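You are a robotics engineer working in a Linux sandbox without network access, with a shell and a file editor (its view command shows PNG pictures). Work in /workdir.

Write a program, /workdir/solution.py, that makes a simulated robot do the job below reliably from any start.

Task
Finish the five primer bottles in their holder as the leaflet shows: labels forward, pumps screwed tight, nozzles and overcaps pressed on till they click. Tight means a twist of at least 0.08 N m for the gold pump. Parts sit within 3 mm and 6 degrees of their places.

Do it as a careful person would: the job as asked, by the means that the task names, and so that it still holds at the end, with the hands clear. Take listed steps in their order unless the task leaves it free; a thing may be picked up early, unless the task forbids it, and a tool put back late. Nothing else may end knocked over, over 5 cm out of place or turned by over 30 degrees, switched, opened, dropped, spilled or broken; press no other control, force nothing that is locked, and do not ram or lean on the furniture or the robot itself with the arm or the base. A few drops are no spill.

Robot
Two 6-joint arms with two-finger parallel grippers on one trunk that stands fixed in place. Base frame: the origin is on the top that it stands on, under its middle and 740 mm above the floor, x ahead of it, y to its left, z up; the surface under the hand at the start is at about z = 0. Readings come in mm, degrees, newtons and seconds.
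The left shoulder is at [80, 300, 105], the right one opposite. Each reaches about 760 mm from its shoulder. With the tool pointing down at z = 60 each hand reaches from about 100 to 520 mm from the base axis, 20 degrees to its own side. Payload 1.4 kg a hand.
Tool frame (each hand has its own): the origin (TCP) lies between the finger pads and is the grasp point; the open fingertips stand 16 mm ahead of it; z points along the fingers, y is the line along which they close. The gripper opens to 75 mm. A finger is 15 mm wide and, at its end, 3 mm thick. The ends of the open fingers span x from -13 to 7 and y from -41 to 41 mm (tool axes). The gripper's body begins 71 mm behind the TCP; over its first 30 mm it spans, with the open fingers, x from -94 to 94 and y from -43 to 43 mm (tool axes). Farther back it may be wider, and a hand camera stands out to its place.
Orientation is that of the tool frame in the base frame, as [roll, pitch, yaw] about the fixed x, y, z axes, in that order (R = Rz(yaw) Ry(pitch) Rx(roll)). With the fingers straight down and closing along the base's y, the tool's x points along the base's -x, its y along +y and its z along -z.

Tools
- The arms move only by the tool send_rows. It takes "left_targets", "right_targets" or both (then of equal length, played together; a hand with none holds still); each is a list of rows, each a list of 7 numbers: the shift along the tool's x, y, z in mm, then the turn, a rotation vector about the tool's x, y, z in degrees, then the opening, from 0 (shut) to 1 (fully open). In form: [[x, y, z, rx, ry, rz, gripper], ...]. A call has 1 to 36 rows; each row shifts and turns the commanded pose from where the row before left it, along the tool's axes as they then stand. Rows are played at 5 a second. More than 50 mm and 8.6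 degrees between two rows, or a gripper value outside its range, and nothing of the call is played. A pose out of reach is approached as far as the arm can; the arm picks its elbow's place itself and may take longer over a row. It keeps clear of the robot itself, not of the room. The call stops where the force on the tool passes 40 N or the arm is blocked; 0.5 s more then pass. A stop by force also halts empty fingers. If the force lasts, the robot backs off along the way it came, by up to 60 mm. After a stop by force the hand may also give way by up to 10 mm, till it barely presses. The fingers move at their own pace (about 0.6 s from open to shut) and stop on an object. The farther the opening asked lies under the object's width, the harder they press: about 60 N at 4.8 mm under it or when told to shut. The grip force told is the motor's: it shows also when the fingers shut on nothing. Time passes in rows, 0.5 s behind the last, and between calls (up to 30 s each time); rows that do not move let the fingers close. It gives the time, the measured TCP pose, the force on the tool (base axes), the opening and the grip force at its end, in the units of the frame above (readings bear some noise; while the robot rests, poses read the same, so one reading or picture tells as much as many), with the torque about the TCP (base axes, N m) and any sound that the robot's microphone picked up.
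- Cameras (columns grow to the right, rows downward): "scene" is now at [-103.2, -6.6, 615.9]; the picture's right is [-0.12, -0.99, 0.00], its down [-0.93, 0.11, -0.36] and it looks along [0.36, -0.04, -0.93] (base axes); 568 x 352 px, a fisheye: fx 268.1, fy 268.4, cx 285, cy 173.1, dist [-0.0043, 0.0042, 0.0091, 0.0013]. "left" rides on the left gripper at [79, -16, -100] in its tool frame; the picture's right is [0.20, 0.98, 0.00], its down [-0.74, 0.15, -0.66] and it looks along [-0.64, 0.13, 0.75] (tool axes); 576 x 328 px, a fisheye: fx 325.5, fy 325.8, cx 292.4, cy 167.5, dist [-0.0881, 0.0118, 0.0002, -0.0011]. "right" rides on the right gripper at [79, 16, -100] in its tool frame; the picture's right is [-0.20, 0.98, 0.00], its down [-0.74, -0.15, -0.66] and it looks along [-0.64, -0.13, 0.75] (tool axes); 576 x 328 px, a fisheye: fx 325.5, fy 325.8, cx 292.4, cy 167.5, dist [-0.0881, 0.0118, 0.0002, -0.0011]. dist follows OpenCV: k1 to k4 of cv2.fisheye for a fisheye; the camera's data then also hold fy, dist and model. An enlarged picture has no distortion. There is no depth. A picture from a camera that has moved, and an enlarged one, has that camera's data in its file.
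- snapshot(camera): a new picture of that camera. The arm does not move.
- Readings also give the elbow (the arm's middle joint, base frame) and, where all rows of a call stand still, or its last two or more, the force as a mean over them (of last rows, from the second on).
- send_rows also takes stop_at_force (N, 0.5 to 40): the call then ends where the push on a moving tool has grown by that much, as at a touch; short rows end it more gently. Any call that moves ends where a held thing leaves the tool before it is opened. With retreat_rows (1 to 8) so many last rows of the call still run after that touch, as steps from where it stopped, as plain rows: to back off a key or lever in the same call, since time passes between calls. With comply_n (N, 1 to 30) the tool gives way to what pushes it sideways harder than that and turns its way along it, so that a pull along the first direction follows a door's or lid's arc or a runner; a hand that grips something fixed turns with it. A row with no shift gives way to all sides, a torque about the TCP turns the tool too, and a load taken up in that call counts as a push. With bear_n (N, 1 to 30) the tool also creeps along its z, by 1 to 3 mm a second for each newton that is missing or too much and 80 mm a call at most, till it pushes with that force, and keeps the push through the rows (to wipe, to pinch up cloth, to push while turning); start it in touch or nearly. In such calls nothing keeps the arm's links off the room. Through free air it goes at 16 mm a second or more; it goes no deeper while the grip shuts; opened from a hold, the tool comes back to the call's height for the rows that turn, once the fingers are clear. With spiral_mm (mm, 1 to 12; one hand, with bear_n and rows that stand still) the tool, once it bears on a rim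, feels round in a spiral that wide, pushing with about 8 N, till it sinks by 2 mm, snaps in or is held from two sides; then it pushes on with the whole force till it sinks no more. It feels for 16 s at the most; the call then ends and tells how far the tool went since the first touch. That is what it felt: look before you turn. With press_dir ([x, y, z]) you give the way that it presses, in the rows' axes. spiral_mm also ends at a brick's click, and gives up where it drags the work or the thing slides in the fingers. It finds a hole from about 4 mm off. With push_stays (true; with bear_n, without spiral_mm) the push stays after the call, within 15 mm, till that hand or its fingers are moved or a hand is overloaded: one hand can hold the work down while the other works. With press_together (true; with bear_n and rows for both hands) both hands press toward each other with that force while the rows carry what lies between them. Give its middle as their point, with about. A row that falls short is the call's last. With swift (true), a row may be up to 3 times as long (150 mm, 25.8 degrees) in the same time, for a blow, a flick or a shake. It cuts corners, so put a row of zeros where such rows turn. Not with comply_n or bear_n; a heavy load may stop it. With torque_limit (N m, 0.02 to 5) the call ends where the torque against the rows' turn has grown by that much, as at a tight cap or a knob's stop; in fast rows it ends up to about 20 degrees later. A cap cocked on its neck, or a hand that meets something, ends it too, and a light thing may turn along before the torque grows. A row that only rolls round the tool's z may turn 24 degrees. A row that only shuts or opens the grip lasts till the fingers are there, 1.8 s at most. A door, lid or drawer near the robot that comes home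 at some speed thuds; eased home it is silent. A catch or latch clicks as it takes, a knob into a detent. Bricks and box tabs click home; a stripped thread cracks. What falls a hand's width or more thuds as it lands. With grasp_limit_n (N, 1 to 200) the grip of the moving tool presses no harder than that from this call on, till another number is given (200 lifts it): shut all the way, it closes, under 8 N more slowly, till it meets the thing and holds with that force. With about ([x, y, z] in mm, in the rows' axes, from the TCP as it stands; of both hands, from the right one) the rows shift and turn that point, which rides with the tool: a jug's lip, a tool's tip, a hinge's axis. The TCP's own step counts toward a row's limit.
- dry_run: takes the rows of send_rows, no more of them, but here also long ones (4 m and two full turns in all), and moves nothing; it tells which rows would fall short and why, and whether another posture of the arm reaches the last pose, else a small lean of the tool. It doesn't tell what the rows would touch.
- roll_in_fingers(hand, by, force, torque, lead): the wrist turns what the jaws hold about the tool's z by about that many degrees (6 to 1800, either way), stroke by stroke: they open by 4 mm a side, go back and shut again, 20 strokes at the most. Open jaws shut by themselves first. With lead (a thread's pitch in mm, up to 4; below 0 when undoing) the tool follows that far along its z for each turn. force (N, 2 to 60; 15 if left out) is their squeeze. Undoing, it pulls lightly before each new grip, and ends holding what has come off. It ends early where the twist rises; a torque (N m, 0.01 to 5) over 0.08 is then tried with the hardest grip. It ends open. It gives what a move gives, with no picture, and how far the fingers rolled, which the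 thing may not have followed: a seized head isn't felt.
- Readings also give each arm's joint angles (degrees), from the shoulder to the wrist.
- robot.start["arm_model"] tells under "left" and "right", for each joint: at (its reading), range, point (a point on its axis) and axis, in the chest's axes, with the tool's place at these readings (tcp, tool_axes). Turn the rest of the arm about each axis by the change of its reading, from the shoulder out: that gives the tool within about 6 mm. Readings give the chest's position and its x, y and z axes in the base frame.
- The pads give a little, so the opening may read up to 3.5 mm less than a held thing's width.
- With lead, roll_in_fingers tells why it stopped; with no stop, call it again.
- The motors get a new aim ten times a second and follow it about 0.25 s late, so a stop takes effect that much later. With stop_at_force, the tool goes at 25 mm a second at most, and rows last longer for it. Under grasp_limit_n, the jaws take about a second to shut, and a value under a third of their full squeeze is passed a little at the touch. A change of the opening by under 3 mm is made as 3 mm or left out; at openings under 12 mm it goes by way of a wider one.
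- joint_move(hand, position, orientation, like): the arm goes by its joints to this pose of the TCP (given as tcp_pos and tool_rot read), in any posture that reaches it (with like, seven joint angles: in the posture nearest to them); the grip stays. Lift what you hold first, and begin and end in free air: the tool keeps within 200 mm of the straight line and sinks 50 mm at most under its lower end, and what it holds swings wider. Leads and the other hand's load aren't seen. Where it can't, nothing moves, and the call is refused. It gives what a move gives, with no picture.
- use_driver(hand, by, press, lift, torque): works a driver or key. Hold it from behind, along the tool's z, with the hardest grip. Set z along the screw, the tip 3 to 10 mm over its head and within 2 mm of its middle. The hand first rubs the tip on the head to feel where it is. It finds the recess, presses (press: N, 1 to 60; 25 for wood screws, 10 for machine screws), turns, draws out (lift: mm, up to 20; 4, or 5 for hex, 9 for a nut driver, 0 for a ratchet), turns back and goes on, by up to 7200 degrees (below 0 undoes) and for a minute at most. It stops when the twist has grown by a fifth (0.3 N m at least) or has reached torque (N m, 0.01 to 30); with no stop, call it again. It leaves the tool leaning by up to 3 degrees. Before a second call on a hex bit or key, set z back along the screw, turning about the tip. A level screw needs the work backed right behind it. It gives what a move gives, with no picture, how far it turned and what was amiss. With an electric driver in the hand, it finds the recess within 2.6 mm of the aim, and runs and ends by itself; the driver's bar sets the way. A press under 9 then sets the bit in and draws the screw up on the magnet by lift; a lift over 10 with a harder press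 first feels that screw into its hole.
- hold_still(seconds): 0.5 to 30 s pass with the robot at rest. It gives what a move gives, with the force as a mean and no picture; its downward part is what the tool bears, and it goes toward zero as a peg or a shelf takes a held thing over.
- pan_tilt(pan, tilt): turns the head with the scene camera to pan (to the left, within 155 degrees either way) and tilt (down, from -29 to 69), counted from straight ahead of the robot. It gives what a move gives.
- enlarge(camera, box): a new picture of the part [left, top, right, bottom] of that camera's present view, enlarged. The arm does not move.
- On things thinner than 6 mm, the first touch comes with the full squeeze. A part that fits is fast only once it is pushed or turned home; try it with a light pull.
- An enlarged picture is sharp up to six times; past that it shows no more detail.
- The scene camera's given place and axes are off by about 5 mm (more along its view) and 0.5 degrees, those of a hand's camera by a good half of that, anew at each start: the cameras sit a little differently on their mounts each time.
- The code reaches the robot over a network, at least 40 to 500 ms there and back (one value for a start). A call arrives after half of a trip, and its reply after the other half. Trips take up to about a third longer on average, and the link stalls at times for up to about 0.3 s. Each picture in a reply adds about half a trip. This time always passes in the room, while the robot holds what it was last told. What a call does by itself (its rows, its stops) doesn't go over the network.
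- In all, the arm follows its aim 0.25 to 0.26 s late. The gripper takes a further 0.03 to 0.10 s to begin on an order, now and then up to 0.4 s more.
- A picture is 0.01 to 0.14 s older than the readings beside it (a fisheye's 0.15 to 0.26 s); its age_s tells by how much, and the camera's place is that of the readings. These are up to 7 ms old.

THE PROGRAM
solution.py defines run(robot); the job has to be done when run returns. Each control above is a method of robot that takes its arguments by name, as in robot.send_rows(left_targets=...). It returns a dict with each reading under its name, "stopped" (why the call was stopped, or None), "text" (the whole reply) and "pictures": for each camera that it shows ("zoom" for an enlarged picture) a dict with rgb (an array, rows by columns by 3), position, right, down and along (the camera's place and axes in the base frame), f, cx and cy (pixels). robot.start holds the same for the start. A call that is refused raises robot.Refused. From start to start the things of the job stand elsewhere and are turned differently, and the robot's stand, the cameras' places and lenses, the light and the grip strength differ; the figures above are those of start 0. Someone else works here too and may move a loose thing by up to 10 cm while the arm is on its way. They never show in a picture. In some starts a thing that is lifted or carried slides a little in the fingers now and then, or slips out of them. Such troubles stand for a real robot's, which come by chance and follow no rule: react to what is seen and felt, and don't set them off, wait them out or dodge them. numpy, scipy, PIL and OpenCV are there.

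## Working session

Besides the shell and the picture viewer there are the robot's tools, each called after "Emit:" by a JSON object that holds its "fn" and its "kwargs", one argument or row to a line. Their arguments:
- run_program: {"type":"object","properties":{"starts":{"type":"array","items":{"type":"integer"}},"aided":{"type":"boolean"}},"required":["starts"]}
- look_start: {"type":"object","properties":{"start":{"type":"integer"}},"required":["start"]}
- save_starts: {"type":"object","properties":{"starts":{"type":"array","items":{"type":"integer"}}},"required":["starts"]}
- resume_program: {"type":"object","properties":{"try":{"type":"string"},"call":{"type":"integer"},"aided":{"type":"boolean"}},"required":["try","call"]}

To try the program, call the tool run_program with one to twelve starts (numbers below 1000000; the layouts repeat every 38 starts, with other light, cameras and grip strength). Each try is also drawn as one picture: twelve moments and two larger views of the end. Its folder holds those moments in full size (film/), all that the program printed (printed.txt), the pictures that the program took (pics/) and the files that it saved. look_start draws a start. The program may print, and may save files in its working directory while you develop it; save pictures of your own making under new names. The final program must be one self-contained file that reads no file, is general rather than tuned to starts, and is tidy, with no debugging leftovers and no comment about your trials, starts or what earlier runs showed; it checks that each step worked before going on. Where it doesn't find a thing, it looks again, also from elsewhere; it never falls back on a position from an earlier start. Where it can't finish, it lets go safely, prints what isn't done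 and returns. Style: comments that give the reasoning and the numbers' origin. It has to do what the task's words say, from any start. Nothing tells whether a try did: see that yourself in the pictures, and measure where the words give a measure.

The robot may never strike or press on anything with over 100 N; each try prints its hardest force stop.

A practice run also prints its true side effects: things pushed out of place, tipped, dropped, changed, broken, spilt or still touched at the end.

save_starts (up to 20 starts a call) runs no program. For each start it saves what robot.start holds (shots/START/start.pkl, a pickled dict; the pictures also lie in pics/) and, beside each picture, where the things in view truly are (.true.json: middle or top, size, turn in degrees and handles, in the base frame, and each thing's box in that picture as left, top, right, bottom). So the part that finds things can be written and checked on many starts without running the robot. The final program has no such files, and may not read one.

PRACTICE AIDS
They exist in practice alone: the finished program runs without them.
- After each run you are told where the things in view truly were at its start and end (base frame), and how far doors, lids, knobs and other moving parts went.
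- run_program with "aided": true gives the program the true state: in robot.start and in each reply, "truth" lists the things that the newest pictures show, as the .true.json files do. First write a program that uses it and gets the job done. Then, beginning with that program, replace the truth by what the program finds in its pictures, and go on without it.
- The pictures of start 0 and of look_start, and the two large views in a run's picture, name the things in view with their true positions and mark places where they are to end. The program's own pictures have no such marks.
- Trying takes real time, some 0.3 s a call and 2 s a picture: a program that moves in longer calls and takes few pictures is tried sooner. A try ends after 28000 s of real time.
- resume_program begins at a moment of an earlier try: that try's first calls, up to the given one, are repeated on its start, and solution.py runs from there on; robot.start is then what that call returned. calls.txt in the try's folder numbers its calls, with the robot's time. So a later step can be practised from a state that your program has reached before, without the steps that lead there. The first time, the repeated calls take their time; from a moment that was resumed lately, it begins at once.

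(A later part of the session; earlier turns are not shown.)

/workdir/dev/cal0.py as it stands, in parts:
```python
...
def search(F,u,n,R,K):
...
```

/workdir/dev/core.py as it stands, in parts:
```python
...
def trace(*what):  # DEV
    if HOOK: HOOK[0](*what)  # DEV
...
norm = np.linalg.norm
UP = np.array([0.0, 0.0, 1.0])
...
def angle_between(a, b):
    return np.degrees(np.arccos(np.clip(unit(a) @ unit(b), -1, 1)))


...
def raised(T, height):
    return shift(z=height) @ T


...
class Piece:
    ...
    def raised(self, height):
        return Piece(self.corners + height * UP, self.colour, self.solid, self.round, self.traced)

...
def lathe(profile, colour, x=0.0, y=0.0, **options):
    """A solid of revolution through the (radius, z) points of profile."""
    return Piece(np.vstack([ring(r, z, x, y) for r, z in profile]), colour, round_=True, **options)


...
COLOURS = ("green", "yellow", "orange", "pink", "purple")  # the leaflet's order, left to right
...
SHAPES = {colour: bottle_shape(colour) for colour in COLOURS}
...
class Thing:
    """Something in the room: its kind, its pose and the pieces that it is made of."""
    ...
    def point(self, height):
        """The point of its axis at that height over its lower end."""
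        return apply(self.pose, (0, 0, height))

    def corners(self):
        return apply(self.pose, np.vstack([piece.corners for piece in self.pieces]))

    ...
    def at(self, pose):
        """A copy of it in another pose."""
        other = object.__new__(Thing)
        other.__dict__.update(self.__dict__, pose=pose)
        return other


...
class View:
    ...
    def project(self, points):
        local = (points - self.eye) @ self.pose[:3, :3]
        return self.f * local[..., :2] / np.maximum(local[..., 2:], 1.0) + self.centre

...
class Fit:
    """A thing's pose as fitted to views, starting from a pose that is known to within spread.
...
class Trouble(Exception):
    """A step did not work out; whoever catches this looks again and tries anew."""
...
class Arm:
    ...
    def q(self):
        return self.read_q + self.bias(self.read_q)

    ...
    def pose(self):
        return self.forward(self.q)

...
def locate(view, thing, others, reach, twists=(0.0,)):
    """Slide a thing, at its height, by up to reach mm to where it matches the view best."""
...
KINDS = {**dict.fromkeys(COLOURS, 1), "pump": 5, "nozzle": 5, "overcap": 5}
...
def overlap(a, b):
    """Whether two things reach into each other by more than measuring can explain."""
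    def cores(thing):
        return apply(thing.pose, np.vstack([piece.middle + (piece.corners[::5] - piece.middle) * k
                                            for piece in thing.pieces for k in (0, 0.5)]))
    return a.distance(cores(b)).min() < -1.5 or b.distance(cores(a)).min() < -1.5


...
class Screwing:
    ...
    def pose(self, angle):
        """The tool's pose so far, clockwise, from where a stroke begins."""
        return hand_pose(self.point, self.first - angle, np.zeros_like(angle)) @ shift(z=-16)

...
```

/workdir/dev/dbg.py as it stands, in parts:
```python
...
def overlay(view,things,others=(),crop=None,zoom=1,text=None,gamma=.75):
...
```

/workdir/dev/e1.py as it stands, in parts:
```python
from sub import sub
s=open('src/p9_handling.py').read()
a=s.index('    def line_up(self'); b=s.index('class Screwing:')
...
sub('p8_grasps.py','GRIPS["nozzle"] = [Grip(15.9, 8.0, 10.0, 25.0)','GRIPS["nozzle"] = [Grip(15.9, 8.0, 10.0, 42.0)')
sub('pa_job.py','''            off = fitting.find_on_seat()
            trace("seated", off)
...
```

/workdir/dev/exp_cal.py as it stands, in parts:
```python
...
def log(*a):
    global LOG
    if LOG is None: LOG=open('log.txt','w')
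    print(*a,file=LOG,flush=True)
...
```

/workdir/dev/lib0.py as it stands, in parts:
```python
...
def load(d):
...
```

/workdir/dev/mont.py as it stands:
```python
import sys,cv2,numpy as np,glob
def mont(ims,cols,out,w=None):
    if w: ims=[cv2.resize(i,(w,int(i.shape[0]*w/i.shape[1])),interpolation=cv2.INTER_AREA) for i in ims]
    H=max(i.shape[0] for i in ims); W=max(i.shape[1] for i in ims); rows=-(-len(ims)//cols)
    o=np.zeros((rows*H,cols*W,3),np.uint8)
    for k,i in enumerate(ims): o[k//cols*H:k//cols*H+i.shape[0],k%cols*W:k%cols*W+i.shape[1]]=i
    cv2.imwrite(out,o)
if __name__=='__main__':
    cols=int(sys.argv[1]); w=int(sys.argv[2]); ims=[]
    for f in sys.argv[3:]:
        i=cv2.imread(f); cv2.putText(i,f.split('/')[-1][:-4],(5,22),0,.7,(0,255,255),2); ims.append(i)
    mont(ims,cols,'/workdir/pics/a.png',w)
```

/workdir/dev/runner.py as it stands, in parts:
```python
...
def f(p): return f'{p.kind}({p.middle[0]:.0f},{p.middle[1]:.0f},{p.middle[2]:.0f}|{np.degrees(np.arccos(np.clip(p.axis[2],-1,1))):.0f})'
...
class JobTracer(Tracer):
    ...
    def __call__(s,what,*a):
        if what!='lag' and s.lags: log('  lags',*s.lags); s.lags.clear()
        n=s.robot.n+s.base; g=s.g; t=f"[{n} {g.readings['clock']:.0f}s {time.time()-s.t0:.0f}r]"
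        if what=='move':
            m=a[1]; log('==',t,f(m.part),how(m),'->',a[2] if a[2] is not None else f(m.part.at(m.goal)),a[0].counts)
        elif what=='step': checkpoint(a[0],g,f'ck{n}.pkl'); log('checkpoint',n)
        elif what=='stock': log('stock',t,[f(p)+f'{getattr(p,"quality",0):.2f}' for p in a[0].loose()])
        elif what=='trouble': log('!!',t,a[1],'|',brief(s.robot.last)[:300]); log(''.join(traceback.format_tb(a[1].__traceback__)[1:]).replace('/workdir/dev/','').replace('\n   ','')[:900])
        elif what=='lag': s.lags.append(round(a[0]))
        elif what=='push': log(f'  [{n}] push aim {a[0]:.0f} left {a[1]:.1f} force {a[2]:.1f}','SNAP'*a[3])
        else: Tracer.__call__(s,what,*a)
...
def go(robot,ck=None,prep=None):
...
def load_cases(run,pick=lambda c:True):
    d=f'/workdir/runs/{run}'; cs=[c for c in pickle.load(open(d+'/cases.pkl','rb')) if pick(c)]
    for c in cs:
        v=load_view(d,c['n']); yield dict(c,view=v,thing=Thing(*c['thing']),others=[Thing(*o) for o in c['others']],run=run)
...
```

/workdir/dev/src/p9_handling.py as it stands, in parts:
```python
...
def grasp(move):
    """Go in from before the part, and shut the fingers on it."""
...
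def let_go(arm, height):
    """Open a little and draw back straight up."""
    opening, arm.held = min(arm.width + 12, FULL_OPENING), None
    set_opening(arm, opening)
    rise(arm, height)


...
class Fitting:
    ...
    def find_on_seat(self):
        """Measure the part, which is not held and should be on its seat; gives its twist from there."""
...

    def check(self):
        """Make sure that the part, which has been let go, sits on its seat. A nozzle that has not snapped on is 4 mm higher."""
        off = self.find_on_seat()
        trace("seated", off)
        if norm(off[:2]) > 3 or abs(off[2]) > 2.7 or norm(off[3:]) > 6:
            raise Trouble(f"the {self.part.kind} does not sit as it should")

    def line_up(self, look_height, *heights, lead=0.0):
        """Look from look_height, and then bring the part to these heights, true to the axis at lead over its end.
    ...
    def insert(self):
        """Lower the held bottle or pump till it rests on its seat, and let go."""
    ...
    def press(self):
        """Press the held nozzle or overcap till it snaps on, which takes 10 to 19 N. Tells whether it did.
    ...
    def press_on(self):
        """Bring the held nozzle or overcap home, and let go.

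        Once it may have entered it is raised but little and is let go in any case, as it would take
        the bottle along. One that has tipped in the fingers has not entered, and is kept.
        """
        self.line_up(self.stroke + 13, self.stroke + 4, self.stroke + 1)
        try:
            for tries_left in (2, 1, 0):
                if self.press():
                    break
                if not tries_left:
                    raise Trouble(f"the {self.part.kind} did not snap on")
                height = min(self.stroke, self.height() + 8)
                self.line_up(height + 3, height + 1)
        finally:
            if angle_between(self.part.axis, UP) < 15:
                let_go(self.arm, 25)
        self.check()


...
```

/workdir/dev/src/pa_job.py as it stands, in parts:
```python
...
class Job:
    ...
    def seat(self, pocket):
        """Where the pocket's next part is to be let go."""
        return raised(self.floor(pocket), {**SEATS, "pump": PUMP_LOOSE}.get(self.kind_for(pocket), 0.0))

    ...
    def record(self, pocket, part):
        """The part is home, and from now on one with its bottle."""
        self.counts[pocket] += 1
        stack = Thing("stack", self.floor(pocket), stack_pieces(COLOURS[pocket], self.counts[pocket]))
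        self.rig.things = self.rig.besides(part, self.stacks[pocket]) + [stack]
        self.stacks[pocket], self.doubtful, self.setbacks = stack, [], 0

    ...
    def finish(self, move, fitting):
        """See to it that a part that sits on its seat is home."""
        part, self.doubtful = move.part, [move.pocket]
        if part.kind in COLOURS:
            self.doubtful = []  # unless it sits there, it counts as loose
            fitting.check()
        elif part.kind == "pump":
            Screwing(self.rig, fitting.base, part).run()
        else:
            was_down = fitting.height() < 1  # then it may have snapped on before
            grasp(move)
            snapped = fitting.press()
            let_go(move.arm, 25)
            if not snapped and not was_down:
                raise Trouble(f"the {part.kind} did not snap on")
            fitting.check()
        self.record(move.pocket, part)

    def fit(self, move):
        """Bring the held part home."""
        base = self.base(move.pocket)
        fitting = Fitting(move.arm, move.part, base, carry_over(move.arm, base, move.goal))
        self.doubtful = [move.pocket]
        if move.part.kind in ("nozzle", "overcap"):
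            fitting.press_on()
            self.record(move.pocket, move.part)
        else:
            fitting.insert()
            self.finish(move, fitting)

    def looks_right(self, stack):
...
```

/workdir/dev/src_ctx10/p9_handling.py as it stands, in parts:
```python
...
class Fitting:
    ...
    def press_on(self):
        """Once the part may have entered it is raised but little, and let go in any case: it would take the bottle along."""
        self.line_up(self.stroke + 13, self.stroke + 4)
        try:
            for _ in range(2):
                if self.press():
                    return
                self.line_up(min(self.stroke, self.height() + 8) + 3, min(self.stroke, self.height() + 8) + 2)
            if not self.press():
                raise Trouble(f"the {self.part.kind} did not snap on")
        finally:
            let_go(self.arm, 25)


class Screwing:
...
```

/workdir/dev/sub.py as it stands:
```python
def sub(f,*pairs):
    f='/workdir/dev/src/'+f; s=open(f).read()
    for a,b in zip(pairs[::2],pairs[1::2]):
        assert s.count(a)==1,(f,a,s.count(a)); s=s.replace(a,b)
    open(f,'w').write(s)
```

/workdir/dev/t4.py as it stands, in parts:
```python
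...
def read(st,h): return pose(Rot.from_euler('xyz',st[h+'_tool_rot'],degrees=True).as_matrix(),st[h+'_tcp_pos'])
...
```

```bash
cd /workdir/dev; cat > e2.py <<'E'
from sub import sub
sub('p9_handling.py','''    def check(self):
        """Make sure that the part, which has been let go, sits on its seat. A nozzle that has not snapped on is 4 mm higher."""
        off = self.find_on_seat()
        trace("seated", off)
        if norm(off[:2]) > 3 or abs(off[2]) > 2.7 or norm(off[3:]) > 6:
            raise Trouble(f"the {self.part.kind} does not sit as it should")
''','''    def is_home(self):
        """Look whether the part, which has been let go, is all the way down. A loose nozzle stands 4 mm higher."""
        off = self.find_on_seat()
        trace("seated", off)
        return norm(off[:3]) < (3.5 if self.part.kind in COLOURS else 2.7) and norm(off[3:]) < 6
''','''        """Bring the held nozzle or overcap home, and let go.
''','''        """Press the held nozzle or overcap on, and let go. Tells whether it snapped.
''','''            for tries_left in (2, 1, 0):
                if self.press():
                    break
                if not tries_left:
                    raise Trouble(f"the {self.part.kind} did not snap on")
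                height = min(self.stroke, self.height() + 8)
                self.line_up(height + 3, height + 1)
        finally:
            if angle_between(self.part.axis, UP) < 15:
                let_go(self.arm, 25)
        self.check()
''','''            for _ in range(2):
                if self.press():
                    return True
                height = min(self.stroke, self.height() + 8)
                self.line_up(height + 3, height + 1)
            return self.press()
        finally:
            if angle_between(self.part.axis, UP) < 15:
                let_go(self.arm, 25)
''')
sub('pa_job.py','''            self.doubtful = []  # unless it sits there, it counts as loose
            fitting.check()
''','''            if not fitting.is_home():
                self.doubtful = []
                raise Trouble(f"the {part.kind} bottle does not sit in its pocket")
''','''        else:
            was_down = fitting.height() < 1  # then it may have snapped on before
            grasp(move)
            snapped = fitting.press()
            let_go(move.arm, 25)
            if not snapped and not was_down:
                raise Trouble(f"the {part.kind} did not snap on")
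            fitting.check()
''','''        else:  # it may have snapped on before, and then stays silent
            grasp(move)
            try:
                fitting.press()
            finally:
                let_go(move.arm, 25)
            if not fitting.is_home():
                raise Trouble(f"the {part.kind} is not all the way down")
''','''        if move.part.kind in ("nozzle", "overcap"):
            fitting.press_on()
            self.record(move.pocket, move.part)
        else:
            fitting.insert()
            self.finish(move, fitting)
''','''        if move.part.kind not in ("nozzle", "overcap"):
            fitting.insert()
            self.finish(move, fitting)
        elif fitting.press_on() and fitting.is_home():
            self.record(move.pocket, move.part)
        else:
            raise Trouble(f"the {move.part.kind} did not snap on")
''')
E
python e2.py; python build.py; ls /workdir/runs/039_start8/ck*.pkl /workdir/runs/039_start9/ck*.pkl | xargs -n1 basename | tr '\n' ' '; cat wrapper.py; sed -n 1,80p exp_cal.py | grep -n "class Tracer" ; sed -n '/class Tracer/,/^def /p' exp_cal.py
```

```text
ck1023.pkl ck1053.pkl ck1086.pkl ck1119.pkl ck1147.pkl ck133.pkl ck160.pkl ck187.pkl ck216.pkl ck248.pkl ck345.pkl ck370.pkl ck451.pkl ck476.pkl ck486.pkl ck528.pkl ck592.pkl ck616.pkl ck700.pkl ck721.pkl ck775.pkl ck79.pkl ck818.pkl ck867.pkl ck897.pkl ck930.pkl ck957.pkl ck987.pkl ck123.pkl ck151.pkl ck179.pkl ck204.pkl ck225.pkl ck258.pkl ck347.pkl ck367.pkl ck440.pkl ck463.pkl ck527.pkl ck552.pkl ck628.pkl ck650.pkl ck732.pkl ck759.pkl ck79.pkl ck819.pkl ck833.pkl ck857.pkl ck881.pkl ck905.pkl ck929.pkl ck953.pkl ck977.pkl import sys; sys.path.insert(0,'/workdir/dev')
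from runner import *
def run(robot): go(robot)
41:class Tracer:
class Tracer:
    def __init__(s,g,robot): s.g,s.robot,s.ims=g,robot,[]; HOOK[:]=[s]
    def __call__(s,what,*a):
        n=s.robot.n
        if what in('measure','hold'):
            view,thing,fit,others=a; d=motion_between(thing.pose,fit.pose,fit.pivot)
            if what=='hold': arm=[x for x in s.g.arms if x.held is thing][0]; d=np.kron(np.eye(2),arm.pose[:3,:3].T)@d
            log(f'  [{n}] {what} {thing.kind} score {fit.score:.2f} seen {fit.seen:.2f} moved',d)
            s.show(view,[thing.at(fit.pose)],others,f'{n} {what} {fit.score:.2f}')
        elif what=='gripped': log(f'  [{n}] gripped width',a[0].width,'force',s.g.readings[a[0].name+'_finger_force'])
        elif what=='match': pass
        else: log(f'  [{n}]',what,*a)
    def show(s,view,things,others=(),text=''):
        os.makedirs('dbg',exist_ok=True); cv2.imwrite(f'dbg/{s.robot.n:04d}_{len(s.ims)%10}.jpg',overlay(view,things,others,text=text)); s.ims.append(1)
def resume(robot,path):
```

```bash
cd /workdir/dev; sed -i "s/elif what=='push': log(f'  \[{n}\] push aim/elif what=='push': log(f'  [{n}] push aim/" runner.py; cat > /workdir/solution.py <<'E'
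import sys; sys.path.insert(0,'/workdir/dev')
from runner import *
def prep(job): core.MOST_STEPS=8
def run(robot): go(robot,ck='/workdir/runs/039_start8/ck818.pkl',prep=prep)
E
```

```text
(no output)
```

Emit:
{"fn": "resume_program", "kwargs": {
  "try": "039_start8",
  "call": 818
}}

```text
start 8: the program ran to its end; ended at 1631 s after 329 calls; force stops 0; side effects: none; picture: runs/040_start8/film.png
truly, at the start (base frame, mm): green primer bottle middle [71.0, 151.0, 38.0], turned 23.0 degrees; yellow primer bottle middle [372.0, 282.0, 38.0], turned -65.0 degrees; orange primer bottle middle [273.0, 428.0, 38.0], turned 16.0 degrees; pink primer bottle middle [478.0, 380.0, 38.0], turned 30.0 degrees; purple primer bottle middle [481.0, 271.0, 38.0], turned -155.0 degrees; gold pump middle [529.0, -347.0, 12.0], turned 166.0 degrees; white nozzle middle [396.0, 219.0, 7.0], turned 134.0 degrees; round overcap middle [298.0, -260.0, 15.0], turned 94.0 degrees; gold pump middle [414.0, 105.0, 12.0], turned -136.0 degrees; round overcap middle [362.0, -377.0, 15.0], turned 5.0 degrees; gold pump middle [552.0, -298.0, 12.0], turned 17.0 degrees; white nozzle middle [354.0, 110.0, 7.0], turned -94.0 degrees; round overcap middle [548.0, -196.0, 15.0], turned 168.0 degrees; gold pump middle [349.0, -28.0, 13.0], turned 124.0 degrees; white nozzle middle [422.0, -58.0, 7.0], turned -164.0 degrees; round overcap middle [476.0, -229.0, 15.0], turned 175.0 degrees
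truly, at the end (base frame, mm): green primer bottle middle [301.0, 170.0, 44.0], turned 90.0 degrees; yellow primer bottle middle [301.0, 110.0, 44.0], turned -90.0 degrees; orange primer bottle middle [302.0, 50.0, 44.0], turned -90.0 degrees; pink primer bottle middle [302.0, -11.0, 44.0], turned -90.0 degrees; purple primer bottle middle [301.0, -70.0, 44.0], turned 91.0 degrees; gold pump middle [302.0, -11.0, 60.0], turned 180.0 degrees; white nozzle middle [301.0, 110.0, 103.0], turned 135.0 degrees; round overcap middle [302.0, 50.0, 101.0], turned 96.0 degrees; gold pump middle [302.0, 50.0, 60.0], turned -178.0 degrees; round overcap middle [362.0, -377.0, 15.0], turned 5.0 degrees; white nozzle middle [302.0, 51.0, 103.0], turned -34.0 degrees; round overcap middle [301.0, 170.0, 101.0], turned 163.0 degrees; gold pump middle [301.0, -70.0, 60.0], turned 180.0 degrees; white nozzle middle [301.0, -70.0, 103.0], turned -163.0 degrees; round overcap middle [476.0, -229.0, 15.0], turned 175.0 degrees; gold pump middle [301.0, 110.0, 60.0], turned -140.0 degrees
Not done: the yellow bottle has no overcap; the purple bottle has no overcap.
```

```bash
cd /workdir/dev; grep -v -E "lags|checkpoint|gripped" /workdir/runs/040_start8/log.txt | python -c "
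import sys,re
out=[];cur=''
for l in sys.stdin:
    m=re.search(r'push aim (\S+) left (\S+) force (\S+) ?(SNAP)?',l)
    if m: cur+=f' {m[2]}@{float(m[3]):.0f}(d{float(m[1])/10:.1f}){\"*\" if m[4] else \"\"}'
    else:
        if cur: print('   ',cur); cur=''
        if 'measure' in l and 'stack' not in l and 'seated' not in l and float(l.split('score ')[1][:4])>0.8: continue
        print(l.rstrip()[:130])
"
```

```text
stock [837 1293s 38r] ['nozzle(208,250,7|0)1.00', 'nozzle(392,222,7|0)1.00', 'nozzle(352,114,7|0)0.85', 'nozzle(99,51,7|0)1.00', '
== [839 1299s 42r] nozzle(208,250,7|0) l slant8 bank0 w16 s11.3 -> 0 [2, 2, 2, 2, 2]
  [30] hold nozzle score 0.99 seen 0.48 moved [ 0.4  0.2  0.4 -0.   0.2  0.1]
  [34] hold nozzle score 0.97 seen 0.48 moved [-0.1  0.   0.2  0.  -0.4 -0.1]
  [34] measure stack score 0.83 seen 0.52 moved [ 0.5 -0.5  0.8 -0.  -0.   0.1]
     6.1@3(d1.2) 4.5@10(d1.7) 3.4@10(d1.6) 2.2@12(d1.6) -1.3@13(d1.2)*
  [50] measure stack score 0.85 seen 0.44 moved [-0.2  0.1  0.1 -0.1 -0.  -0. ]
  [50] seated [ 1.   1.   0.4  1.3 -0.7  0.4]
== [870 1333s 75r] nozzle(392,222,7|0) l slant15 bank0 w16 s11.3 -> 1 [3, 2, 2, 2, 2]
  [61] hold nozzle score 0.96 seen 0.46 moved [-0.9  0.2  0.2 -0.   0.6 -0.1]
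  [64] hold nozzle score 0.98 seen 0.47 moved [-0.1  0.   0.2 -0.  -0.9 -0. ]
  [64] measure stack score 0.85 seen 0.54 moved [ 0.4 -0.7  0.4 -0.2  0.   1. ]
     6.8@2(d0.7) 5.6@6(d1.8) 4.5@9(d1.6) 3.1@12(d1.6) 2.0@13(d1.7) -1.2@11(d1.7)*
  [83] measure stack score 0.88 seen 0.50 moved [ 0.   0.6  0.1  0.1 -0.1 -0.2]
  [83] seated [ 1.3 -0.3  1.1 -0.3 -0.9  0.2]
== [903 1367s 111r] nozzle(352,114,7|0) l slant0 bank0 w16 s11.2 -> 2 [3, 3, 2, 2, 2]
  [86] measure nozzle score 0.67 seen 1.00 moved [-0.9 -0.7 -0.5  0.  -0.  -1.5]
  [96] hold nozzle score 0.89 seen 0.51 moved [-1.3  0.1  1.5 -0.1 -2.7 -0.1]
  [100] hold nozzle score 0.97 seen 0.50 moved [ 0.1  0.1 -0.   0.  -0.3 -0.1]
  [100] measure stack score 0.63 seen 0.49 moved [ 0.2 -1.5  1.  -0.1  0.3  0.2]
     6.2@4(d1.4) 5.3@6(d1.3) 3.4@9(d1.7) 2.9@9(d1.4) 2.4@10(d1.2) 1.3@12(d1.2) -2.1@14(d0.8)*
  [123] measure stack score 0.65 seen 0.43 moved [-0.4  0.   0.2 -0.1 -0.  -0.2]
  [123] seated [ 0.5  0.2  1.3 -0.1  0.2 -0.6]
== [943 1411s 161r] nozzle(99,51,7|0) l slant15 bank0 w16 s11.2 -> 3 [3, 3, 3, 2, 2]
  [135] hold nozzle score 0.96 seen 0.54 moved [ 0.5  0.3  0.8 -0.2 -3.2 -0.2]
  [139] hold nozzle score 1.00 seen 0.53 moved [ 0.1 -0.1 -0.6  0.   2.5  0.1]
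  [139] measure stack score 0.72 seen 0.35 moved [ 0.  -1.4  0.3 -0.1 -0.   0.1]
     7.4@4(d0.1) 6.1@5(d0.4) 5.8@6(d1.5) 4.7@4(d1.1) 4.3@8(d2.0) 3.1@11(d2.3) 2.2@12(d2.6) 1.6@13(d2.3) -2.0@14(d1.1)*
  [163] measure stack score 0.72 seen 0.42 moved [ 1.8  0.   0.4 -0.1 -0.4  0.1]
  [163] seated [ 0.2  0.4  0.7 -0.1  0.5 -0.1]
== [983 1458s 212r] nozzle(419,-54,7|0) l slant22 bank0 w16 s11.3 -> 4 [3, 3, 3, 3, 2]
  [177] hold nozzle score 1.00 seen 0.46 moved [-2.4  0.1  0.3  0.   0.6 -0.2]
  [180] hold nozzle score 0.94 seen 0.45 moved [-0.3  0.1  0.4 -0.  -0.2  0. ]
  [180] measure stack score 0.71 seen 0.42 moved [ 1.  -0.4  0.9  0.   0.4  0.8]
     6.6@3(d1.3) 5.5@-1(d1.6) 5.4@5(d1.8) 4.5@5(d1.2) 4.1@9(d0.6) 2.7@10(d0.7) 2.2@13(d1.6) -2.1@12(d1.1)*
  [198] measure stack score 0.62 seen 0.35 moved [-0.1 -0.8  0.1  0.  -0.   0.1]
  [198] seated [ 0.  -0.4  1.9 -1.3 -0.4 -0.1]
== [1020 1499s 253r] overcap(545,-191,15|0) r slant37 bank0 w25 s10.9 -> 0 [3, 3, 3, 3, 3]
  [217] hold overcap score 0.93 seen 0.70 moved [-0.5 -0.1  0.5  0.4 -0.9 -1.1]
  [220] hold overcap score 1.00 seen 0.74 moved [ 0.2  0.1 -0.3 -0.2  0.4  0.5]
  [220] measure stack score 0.71 seen 0.43 moved [ 1.1 -1.  -0.1  0.2  0.3 -0.2]
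     18.4@1(d0.7) 9.9@3(d1.1) 6.3@1(d2.1) 6.4@2(d2.5) 5.0@-2(d1.7) -0.1@2(d1.4) -0.1@0(d2.9) -0.8@3(d2.2) -1.1@6(d2.2) -1.3@5(d2.5) -1.4@9(d3.0) -1.6@8(d3.0) -2.9@9(d2.6)*
  [244] measure stack score 0.72 seen 0.30 moved [-1.1  1.2 -0.4  0.1  0.1 -0.4]
  [244] seated [ 0.4  0.7  0.6  0.1 -0.1 -0.2]
== [1064 1547s 308r] overcap(296,-257,15|0) r slant30 bank0 w25 s11.4 -> 2 [4, 3, 3, 3, 3]
  [256] hold overcap score 0.94 seen 0.72 moved [-0.6  0.1 -1.   0.2 -1.  -0.5]
  [259] hold overcap score 0.99 seen 0.72 moved [-0.  -0.   0.1  0.2 -0.1 -0.4]
  [259] measure stack score 0.72 seen 0.43 moved [ 1.1 -1.   0.3 -0.   0.4  0. ]
     17.5@0(d0.9) 14.8@2(d1.4) 7.5@0(d0.7) 6.5@3(d1.9) 4.6@3(d2.6) 0.6@5(d2.3) -0.5@4(d2.0) -0.9@8(d2.3) -1.0@9(d2.4) -2.3@9(d2.0)*
  [280] measure stack score 0.69 seen 0.33 moved [-0.4  1.1  0.  -0.1  0.1 -0.1]
  [280] seated [ 0.3  0.9 -0.   0.2  0.1  0.3]
== [1100 1588s 356r] overcap(403,-260,15|0) r slant15 bank0 w25 s11.5 -> 3 [4, 3, 4, 3, 3]
  [291] hold overcap score 1.00 seen 0.76 moved [-1.3 -0.2 -0.5 -0.3 -0.4  0.3]
  [294] hold overcap score 0.99 seen 0.76 moved [-0.1 -0.   0.1 -0.2  0.7  0.1]
  [294] measure stack score 0.75 seen 0.51 moved [ 1.6 -1.3  0.1  0.1  0.  -0.4]
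     18.1@1(d0.8) 13.7@0(d0.7) 9.2@2(d0.6) 4.8@-2(d1.1) 1.1@4(d1.1) 0.1@7(d1.1) -0.2@7(d1.1) -1.1@10(d0.8)*
  [309] measure stack score 0.79 seen 0.37 moved [-1.6  1.3  0.3  0.  -0.   0.3]
  [309] seated [ 0.1 -0.5  0.8 -1.3 -0.7 -0.1]
  [317] measure stack score 0.87 seen 0.59 moved [ 0.1 -1.7  0.3 -0.4  0.5 -0.7]
  [317] label 0.3
  [320] measure stack score 0.74 seen 0.53 moved [ 0.5 -1.9 -0.3 -0.1  0.   0. ]
  [320] label 0.3
  [323] measure stack score 0.88 seen 0.59 moved [ 0.5 -1.   0.2 -0.2  0.5  0.2]
  [323] label 0.3
  [326] measure stack score 0.86 seen 0.63 moved [ 0.1 -1.8  0.7 -0.2  0.4 -0.3]
  [326] label 0.3
  [329] measure stack score 0.71 seen 0.53 moved [ 0.4 -1.   0.4 -0.2  0.2  0.6]
  [329] label 0.3
```

```bash
cd /workdir; f=$(ls shots/0/pics/*scene.true.json shots/0/*scene*.true.json 2>/dev/null | head -1); echo $f; python -c "
import json,sys
d=json.load(open('$f'))
seen=set()
for t in (d if isinstance(d,list) else d.get('things',d)):
    if t['name'] not in seen: seen.add(t['name']); print({k:v for k,v in t.items() if k!='box'})
" | cut -c1-260 | head -20
```

```text
shots/0/pics/000_scene.true.json
{'name': 'green primer bottle', 'centre': [292.0, 362.0, 38.0], 'size': [34.0, 34.0, 76.0], 'yaw': 12.0, 'tilt': 0, 'foot_top_z': [0.0, 76.0]}
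{'name': 'yellow primer bottle', 'centre': [423.0, 209.0, 38.0], 'size': [34.0, 34.0, 76.0], 'yaw': 169.0, 'tilt': 0, 'foot_top_z': [0.0, 76.0]}
{'name': 'orange primer bottle', 'centre': [285.0, 285.0, 38.0], 'size': [34.0, 34.0, 76.0], 'yaw': 2.0, 'tilt': 0, 'foot_top_z': [0.0, 76.0]}
{'name': 'pink primer bottle', 'centre': [209.0, 177.0, 38.0], 'size': [34.0, 34.0, 76.0], 'yaw': -145.0, 'tilt': 0, 'foot_top_z': [0.0, 76.0]}
{'name': 'purple primer bottle', 'centre': [417.0, -66.0, 38.0], 'size': [34.0, 34.0, 76.0], 'yaw': 22.0, 'tilt': 0, 'foot_top_z': [0.0, 76.0]}
{'name': 'gold pump', 'centre': [429.0, -19.0, 13.0], 'size': [25.0, 25.0, 86.0], 'yaw': 13.0, 'tilt': 90, 'foot_top_z': [0.0, 25.0]}
{'name': 'white nozzle', 'centre': [213.0, 310.0, 7.0], 'size': [16.0, 16.0, 14.0], 'yaw': -11.0, 'tilt': 0, 'foot_top_z': [0.0, 14.0]}
{'name': 'round overcap', 'centre': [145.0, -9.0, 15.0], 'size': [26.0, 26.0, 30.0], 'yaw': -153.0, 'tilt': 0, 'foot_top_z': [0.0, 30.0]}
```

```bash
cd /workdir/dev; ls /workdir/runs/040_start8/dbg | grep -E "^(0050|0083|0198|0034|0244)"; python mont.py 3 520 /workdir/runs/040_start8/dbg/0034_*.jpg /workdir/runs/040_start8/dbg/0050_*.jpg /workdir/runs/040_start8/dbg/0198_*.jpg
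```

```text
0034_2.jpg
0034_3.jpg
0050_4.jpg
0050_5.jpg
0083_0.jpg
0083_1.jpg
0198_8.jpg
0198_9.jpg
0244_4.jpg
0244_5.jpg
```

View /workdir/pics/a.png

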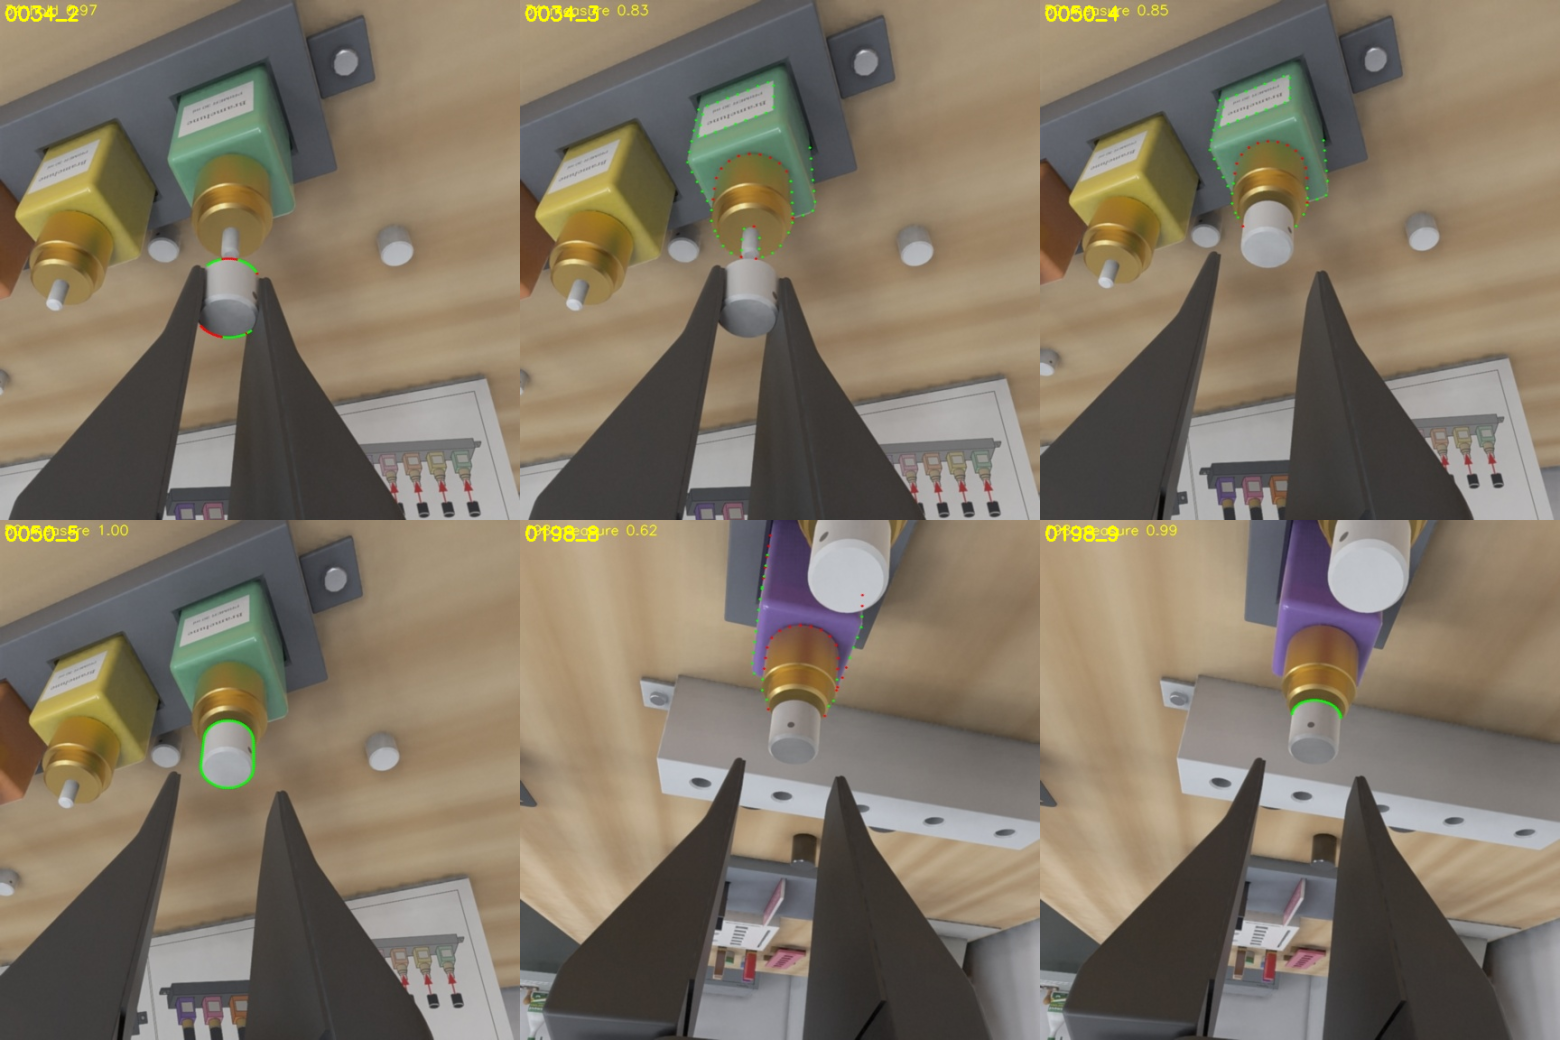

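```bash
cd /workdir/dev; cat > t68.py <<'E'
from runner import *
import sys
def pieces(colour,count,hs):
    body, neck, mouth, *labels = SHAPES[colour]
    collar, step, stem, _, _, nozzle, overcap = (piece.raised(height) for kind, height in hs.items() for piece in SHAPES[kind])
    return [body, *labels] + ([neck, mouth], [collar, step, stem], [collar, step, nozzle], [collar, overcap])[count - 1]
def count_of(t):
    top=max(p.corners[:,2].max() for p in t.pieces); return 1 if top<80 else 2 if top<99 else 3 if top<105 else 4
res=collections.defaultdict(list)
for run in sys.argv[1:]:
    for c in load_cases(run,lambda c:c['what']=='measure' and c['thing'][0]=='stack'):
        t=c['thing']; k=count_of(t); v=c['view']
        if k==1 or norm(v.eye-t.middle)>300: continue
        col=t.pieces[0].colour; row=[]
        for d in (0,0.6,1.2,1.5,1.8,2.1,2.4,3.0,3.6):
            hs={'pump':9.2+d,'nozzle':87+d,'overcap':78.2+d} if k==2 else {'pump':11.0,'nozzle':88.2+d,'overcap':80}
            th=Thing('stack',t.pose,pieces(col,k,hs))
            row.append(max(Fit([v],th,c['others'],(3,3,3,0.5,0.5,1),reach=7,start=s).score for s in (t.pose,locate(v,th,c['others'],4,(0,)))))
        res[k].append(row)
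for k in res: print(k,len(res[k]),np.round(np.mean(res[k],0),3),np.bincount(np.argmax(res[k],1)))
E
time python t68.py 039_start10 039_start12 037_start3 2>&1 | tail; grep -h -B1 -A0 "stroke 1[89]" /workdir/runs/039_start1*/log.txt | head -0; python - <<'E'
import re,glob
for d in sorted(glob.glob('/workdir/runs/039_*')):
    L=open(d+'/log.txt').read()
    for blk in L.split('== [')[1:]:
        h=blk.split('\n')[0]
        if '] pump(' in h:
            P=re.findall(r'push aim (\S+) left (\S+) force (\S+)',blk)
            if P: print(' '.join(f'{p[1]}@{p[2]}' for p in P),end=' | ')
E
```

```text
2 15 [0.8 0.8 0.8 0.8 0.8 0.7 0.7 0.7 0.7] [ 2 10  3]
3 15 [0.7 0.7 0.7 0.7 0.7 0.8 0.8 0.7 0.7] [0 0 1 0 1 3 4 5 1]
5.3@0.5 1.0@4.2 | 4.9@0.2 -0.1@3.6 | 6.1@0.0 -0.8@2.4 | 6.3@1.1 -0.8@4.2 | 3.4@0.7 -0.8@4.0 | 8.6@1.1 0.2@1.9 | 7.4@2.3 -0.3@1.1 | 8.3@-0.2 0.8@2.0 | 6.5@2.9 -0.6@4.6 | 7.9@0.0 5.9@3.0 5.5@1.1 0.9@3.3 | 11.6@1.3 3.6@2.7 | 4.8@2.8 -1.0@4.2 | 4.8@1.2 -1.5@3.6 | 5.7@1.1 -0.6@2.7 | 7.0@1.5 -0.7@4.0 | 5.7@2.2 -0.8@2.1 | 8.7@0.4 1.9@2.3 | 5.6@1.0 -1.2@2.2 | 8.3@-1.3 -1.2@1.5 | 5.6@0.0 -0.5@4.7 | 
real	0m11.769s
user	0m11.782s
sys	0m0.116s
```

```bash
cd /workdir/dev; cat > t69.py <<'E'
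from runner import *
import sys
def count_of(t):
    top=max(p.corners[:,2].max() for p in t.pieces); return 1 if top<80 else 2 if top<99 else 3 if top<105 else 4
cases=[c for run in ('039_start10','039_start12','037_start3','037_start5','039_start8') for c in load_cases(run,lambda c:c['what']=='measure' and c['thing'][0]=='stack') if count_of(c['thing'])==2 and norm(c['view'].eye-c['thing'].middle)<300]
print(len(cases))
def shape(col,p):
    body, neck, mouth, *labels = SHAPES[col]
    a,b,c,d,r=p
    return [body,*labels,lathe([(12,a),(12.5,a+.5),(12.5,b-.4),(12.1,b)],'gold'),lathe([(r,b),(r,c-.6),(r-.6,c)],'gold'),lathe([(2.5,c),(2.5,d-.6),(1.9,d)],'white')]
starts=[]
for c in cases:
    t=c['thing']; starts.append(max((Fit([c['view']],t,c['others'],(3,3,3,0.5,0.5,1),reach=7,start=s) for s in (t.pose,locate(c['view'],t,c['others'],4,(0,)))),key=lambda f:f.score).pose)
def score(p):
    return np.mean([Fit([c['view']],Thing('stack',c['thing'].pose,shape(c['thing'].pieces[0].colour,p)),c['others'],(3,3,3,0.5,0.5,1),reach=5,start=s).score for c,s in zip(cases,starts)])
p=np.array([61.5,78.4,85.1,95.2,10.2])
np.set_printoptions(precision=3)
for it in range(2):
  for k in range(5):
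    ds=np.array([-1,-.5,0,.5,1,1.5,2])*(0.3 if k==4 else 1)*(1 if it==0 else 0.6); sc=[]
    for d in ds: q=p.copy(); q[k]+=d; sc.append(score(q))
    p[k]+=ds[np.argmax(sc)]; print(k,np.array(sc),p,flush=True)
ims=[]
for c,s in list(zip(cases,starts))[::4][:6]:
    th=Thing('stack',c['thing'].pose,shape(c['thing'].pieces[0].colour,p)); f=Fit([c['view']],th,c['others'],(3,3,3,0.5,0.5,1),reach=5,start=s)
    im=overlay(c['view'],[th.at(f.pose)],c['others'],text=f'{f.score:.2f}'); px=c['view'].project(th.point(62))*im.shape[0]/c['view'].rgb.shape[0]; h=int(im.shape[0]*.22)
    x,y=np.clip(px.astype(int),h,im.shape[0]-h); ims.append(cv2.resize(im[y-h:y+h,x-h:x+h],(520,520),interpolation=cv2.INTER_CUBIC))
cv2.imwrite('/workdir/pics/a.png',np.vstack([np.hstack(ims[:3]),np.hstack(ims[3:6])]))
E
time python t69.py
```

```text
25
0 [0.794 0.793 0.802 0.8   0.791 0.78  0.775] [61.5 78.4 85.1 95.2 10.2]
1 [0.79  0.8   0.802 0.793 0.784 0.775 0.763] [61.5 78.4 85.1 95.2 10.2]
2 [0.749 0.775 0.802 0.806 0.787 0.758 0.732] [61.5 78.4 85.6 95.2 10.2]
3 [0.799 0.798 0.806 0.811 0.811 0.805 0.806] [61.5 78.4 85.6 95.7 10.2]
4 [0.814 0.817 0.811 0.804 0.792 0.767 0.748] [61.5  78.4  85.6  95.7  10.05]
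0 [0.808 0.81  0.817 0.818 0.819 0.816 0.803] [62.1  78.4  85.6  95.7  10.05]
1 [0.81  0.81  0.819 0.82  0.814 0.812 0.805] [62.1  78.7  85.6  95.7  10.05]
2 [0.777 0.807 0.82  0.818 0.808 0.792 0.765] [62.1  78.7  85.6  95.7  10.05]
3 [0.811 0.817 0.82  0.819 0.815 0.81  0.807] [62.1  78.7  85.6  95.7  10.05]
4 [0.813 0.818 0.82  0.819 0.816 0.811 0.803] [62.1  78.7  85.6  95.7  10.05]
real	0m32.641s
user	0m32.407s
sys	0m0.380s
```

View /workdir/pics/a.png

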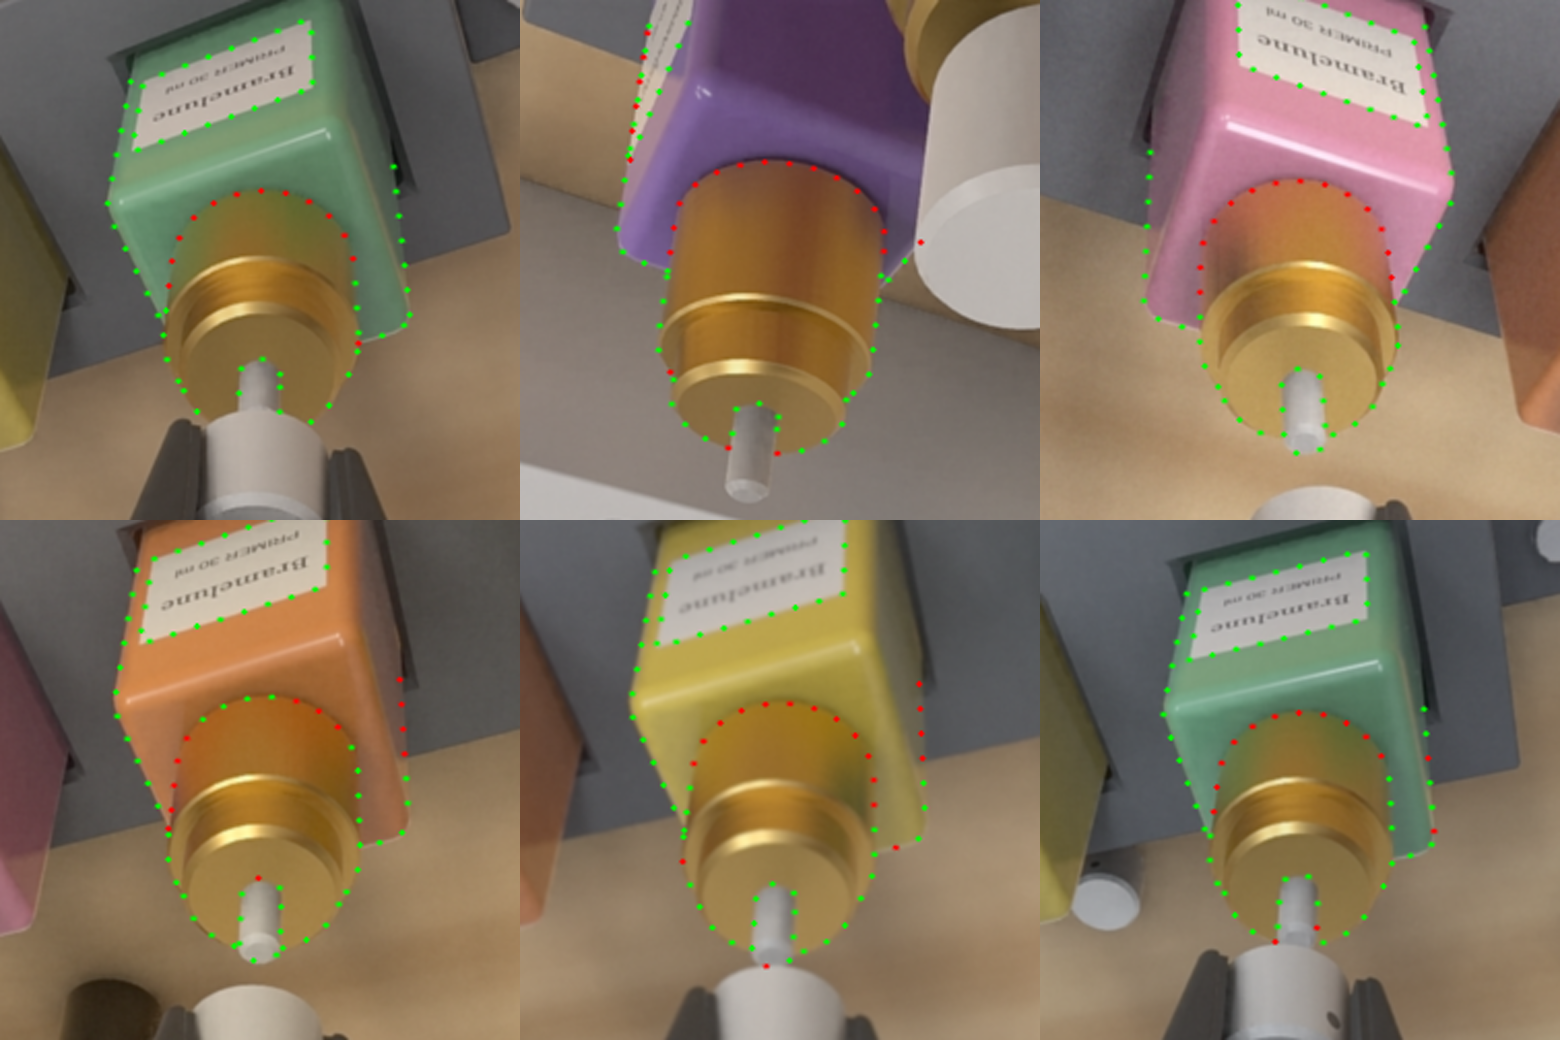

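```bash
cd /workdir/dev; cat > t70.py <<'E'
from runner import *
import sys
np.set_printoptions(precision=3)
def count_of(t):
    top=max(p.corners[:,2].max() for p in t.pieces); return 1 if top<80 else 2 if top<99 else 3 if top<105 else 4
def pieces(colour,count,hs):
    body, neck, mouth, *labels = SHAPES[colour]
    collar, step, stem, _, _, nozzle, overcap = (piece.raised(height) for kind, height in hs.items() for piece in SHAPES[kind])
    return [body, *labels] + ([neck, mouth], [collar, step, stem], [collar, step, nozzle], [collar, overcap])[count - 1]
allc=[c for run in ('039_start10','039_start12','037_start3','037_start5','040_start8') for c in load_cases(run,lambda c:c['what']=='measure' and c['thing'][0]=='stack')]
def fit(c,k,hs,others=None):
    t=c['thing']; th=Thing('stack',t.pose,pieces(t.pieces[0].colour,k,hs)); o=[x for x in c['others'] if not(x.kind in KINDS and overlap(x,th))]
    return max((Fit([c['view']],th,o,(3,3,3,0.5,0.5,1),reach=7,start=s) for s in (t.pose,locate(c['view'],th,o,4,(0,)))),key=lambda f:f.score)
near=lambda c: norm(c['view'].eye-c['thing'].middle)<300
c3=[c for c in allc if near(c) and (count_of(c['thing'])==3 and not (c['run']=='040_start8' and c['n'] in(244,280,309)) or c['run']=='040_start8' and c['n'] in (50,83,123,163,198))]
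c4=[c for c in allc if count_of(c['thing'])==4 or c['run']=='040_start8' and c['n'] in(244,280,309)]
print(len(c3),len(c4))
for h in (87,88,88.5,89,89.5,90,90.5,91): 
    F=[fit(c,3,{'pump':9.7,'nozzle':h,'overcap':80}) for c in c3]; print('nozzle',h,np.mean([f.score for f in F]).round(3),np.mean([f.pose[2,3]-c['thing'].pose[2,3] for f,c in zip(F,c3)]).round(2))
for h in (77.5,78.2,78.7,79.2,79.7,80.2,81): 
    F=[fit(c,4,{'pump':9.7,'nozzle':89,'overcap':h}) for c in c4]; print('overcap',h,np.mean([f.score for f in F]).round(3),np.round([f.score for f,c in zip(F,c4) if near(c)],2))
ims=[]
for c in c3[::4][:6]:
    th=Thing('stack',c['thing'].pose,pieces(c['thing'].pieces[0].colour,3,{'pump':9.7,'nozzle':89.3,'overcap':80})); f=fit(c,3,{'pump':9.7,'nozzle':89.3,'overcap':80})
    im=overlay(c['view'],[th.at(f.pose)],c['others'],text=f'{f.score:.2f}'); px=c['view'].project(th.point(72))*im.shape[0]/c['view'].rgb.shape[0]; h=int(im.shape[0]*.22)
    x,y=np.clip(px.astype(int),h,im.shape[0]-h); ims.append(cv2.resize(im[y-h:y+h,x-h:x+h],(440,440),interpolation=cv2.INTER_CUBIC))
cv2.imwrite('/workdir/pics/a.png',np.vstack([np.hstack(ims[:3]),np.hstack(ims[3:6])]))
E
time python t70.py
```

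```text
28 26
nozzle 87 0.715 0.45
nozzle 88 0.745 0.62
nozzle 88.5 0.766 0.62
nozzle 89 0.811 0.53
nozzle 89.5 0.814 0.29
nozzle 90 0.804 -0.07
nozzle 90.5 0.78 -0.15
nozzle 91 0.745 -0.19
overcap 77.5 0.815 [0.69 0.74 0.8 ]
overcap 78.2 0.84 [0.79 0.72 0.84]
overcap 78.7 0.858 [0.85 0.77 0.83]
overcap 79.2 0.865 [0.86 0.83 0.86]
overcap 79.7 0.863 [0.85 0.84 0.84]
overcap 80.2 0.86 [0.8  0.79 0.82]
overcap 81 0.852 [0.75 0.79 0.75]
real	0m17.322s
user	0m16.512s
sys	0m0.976s
```

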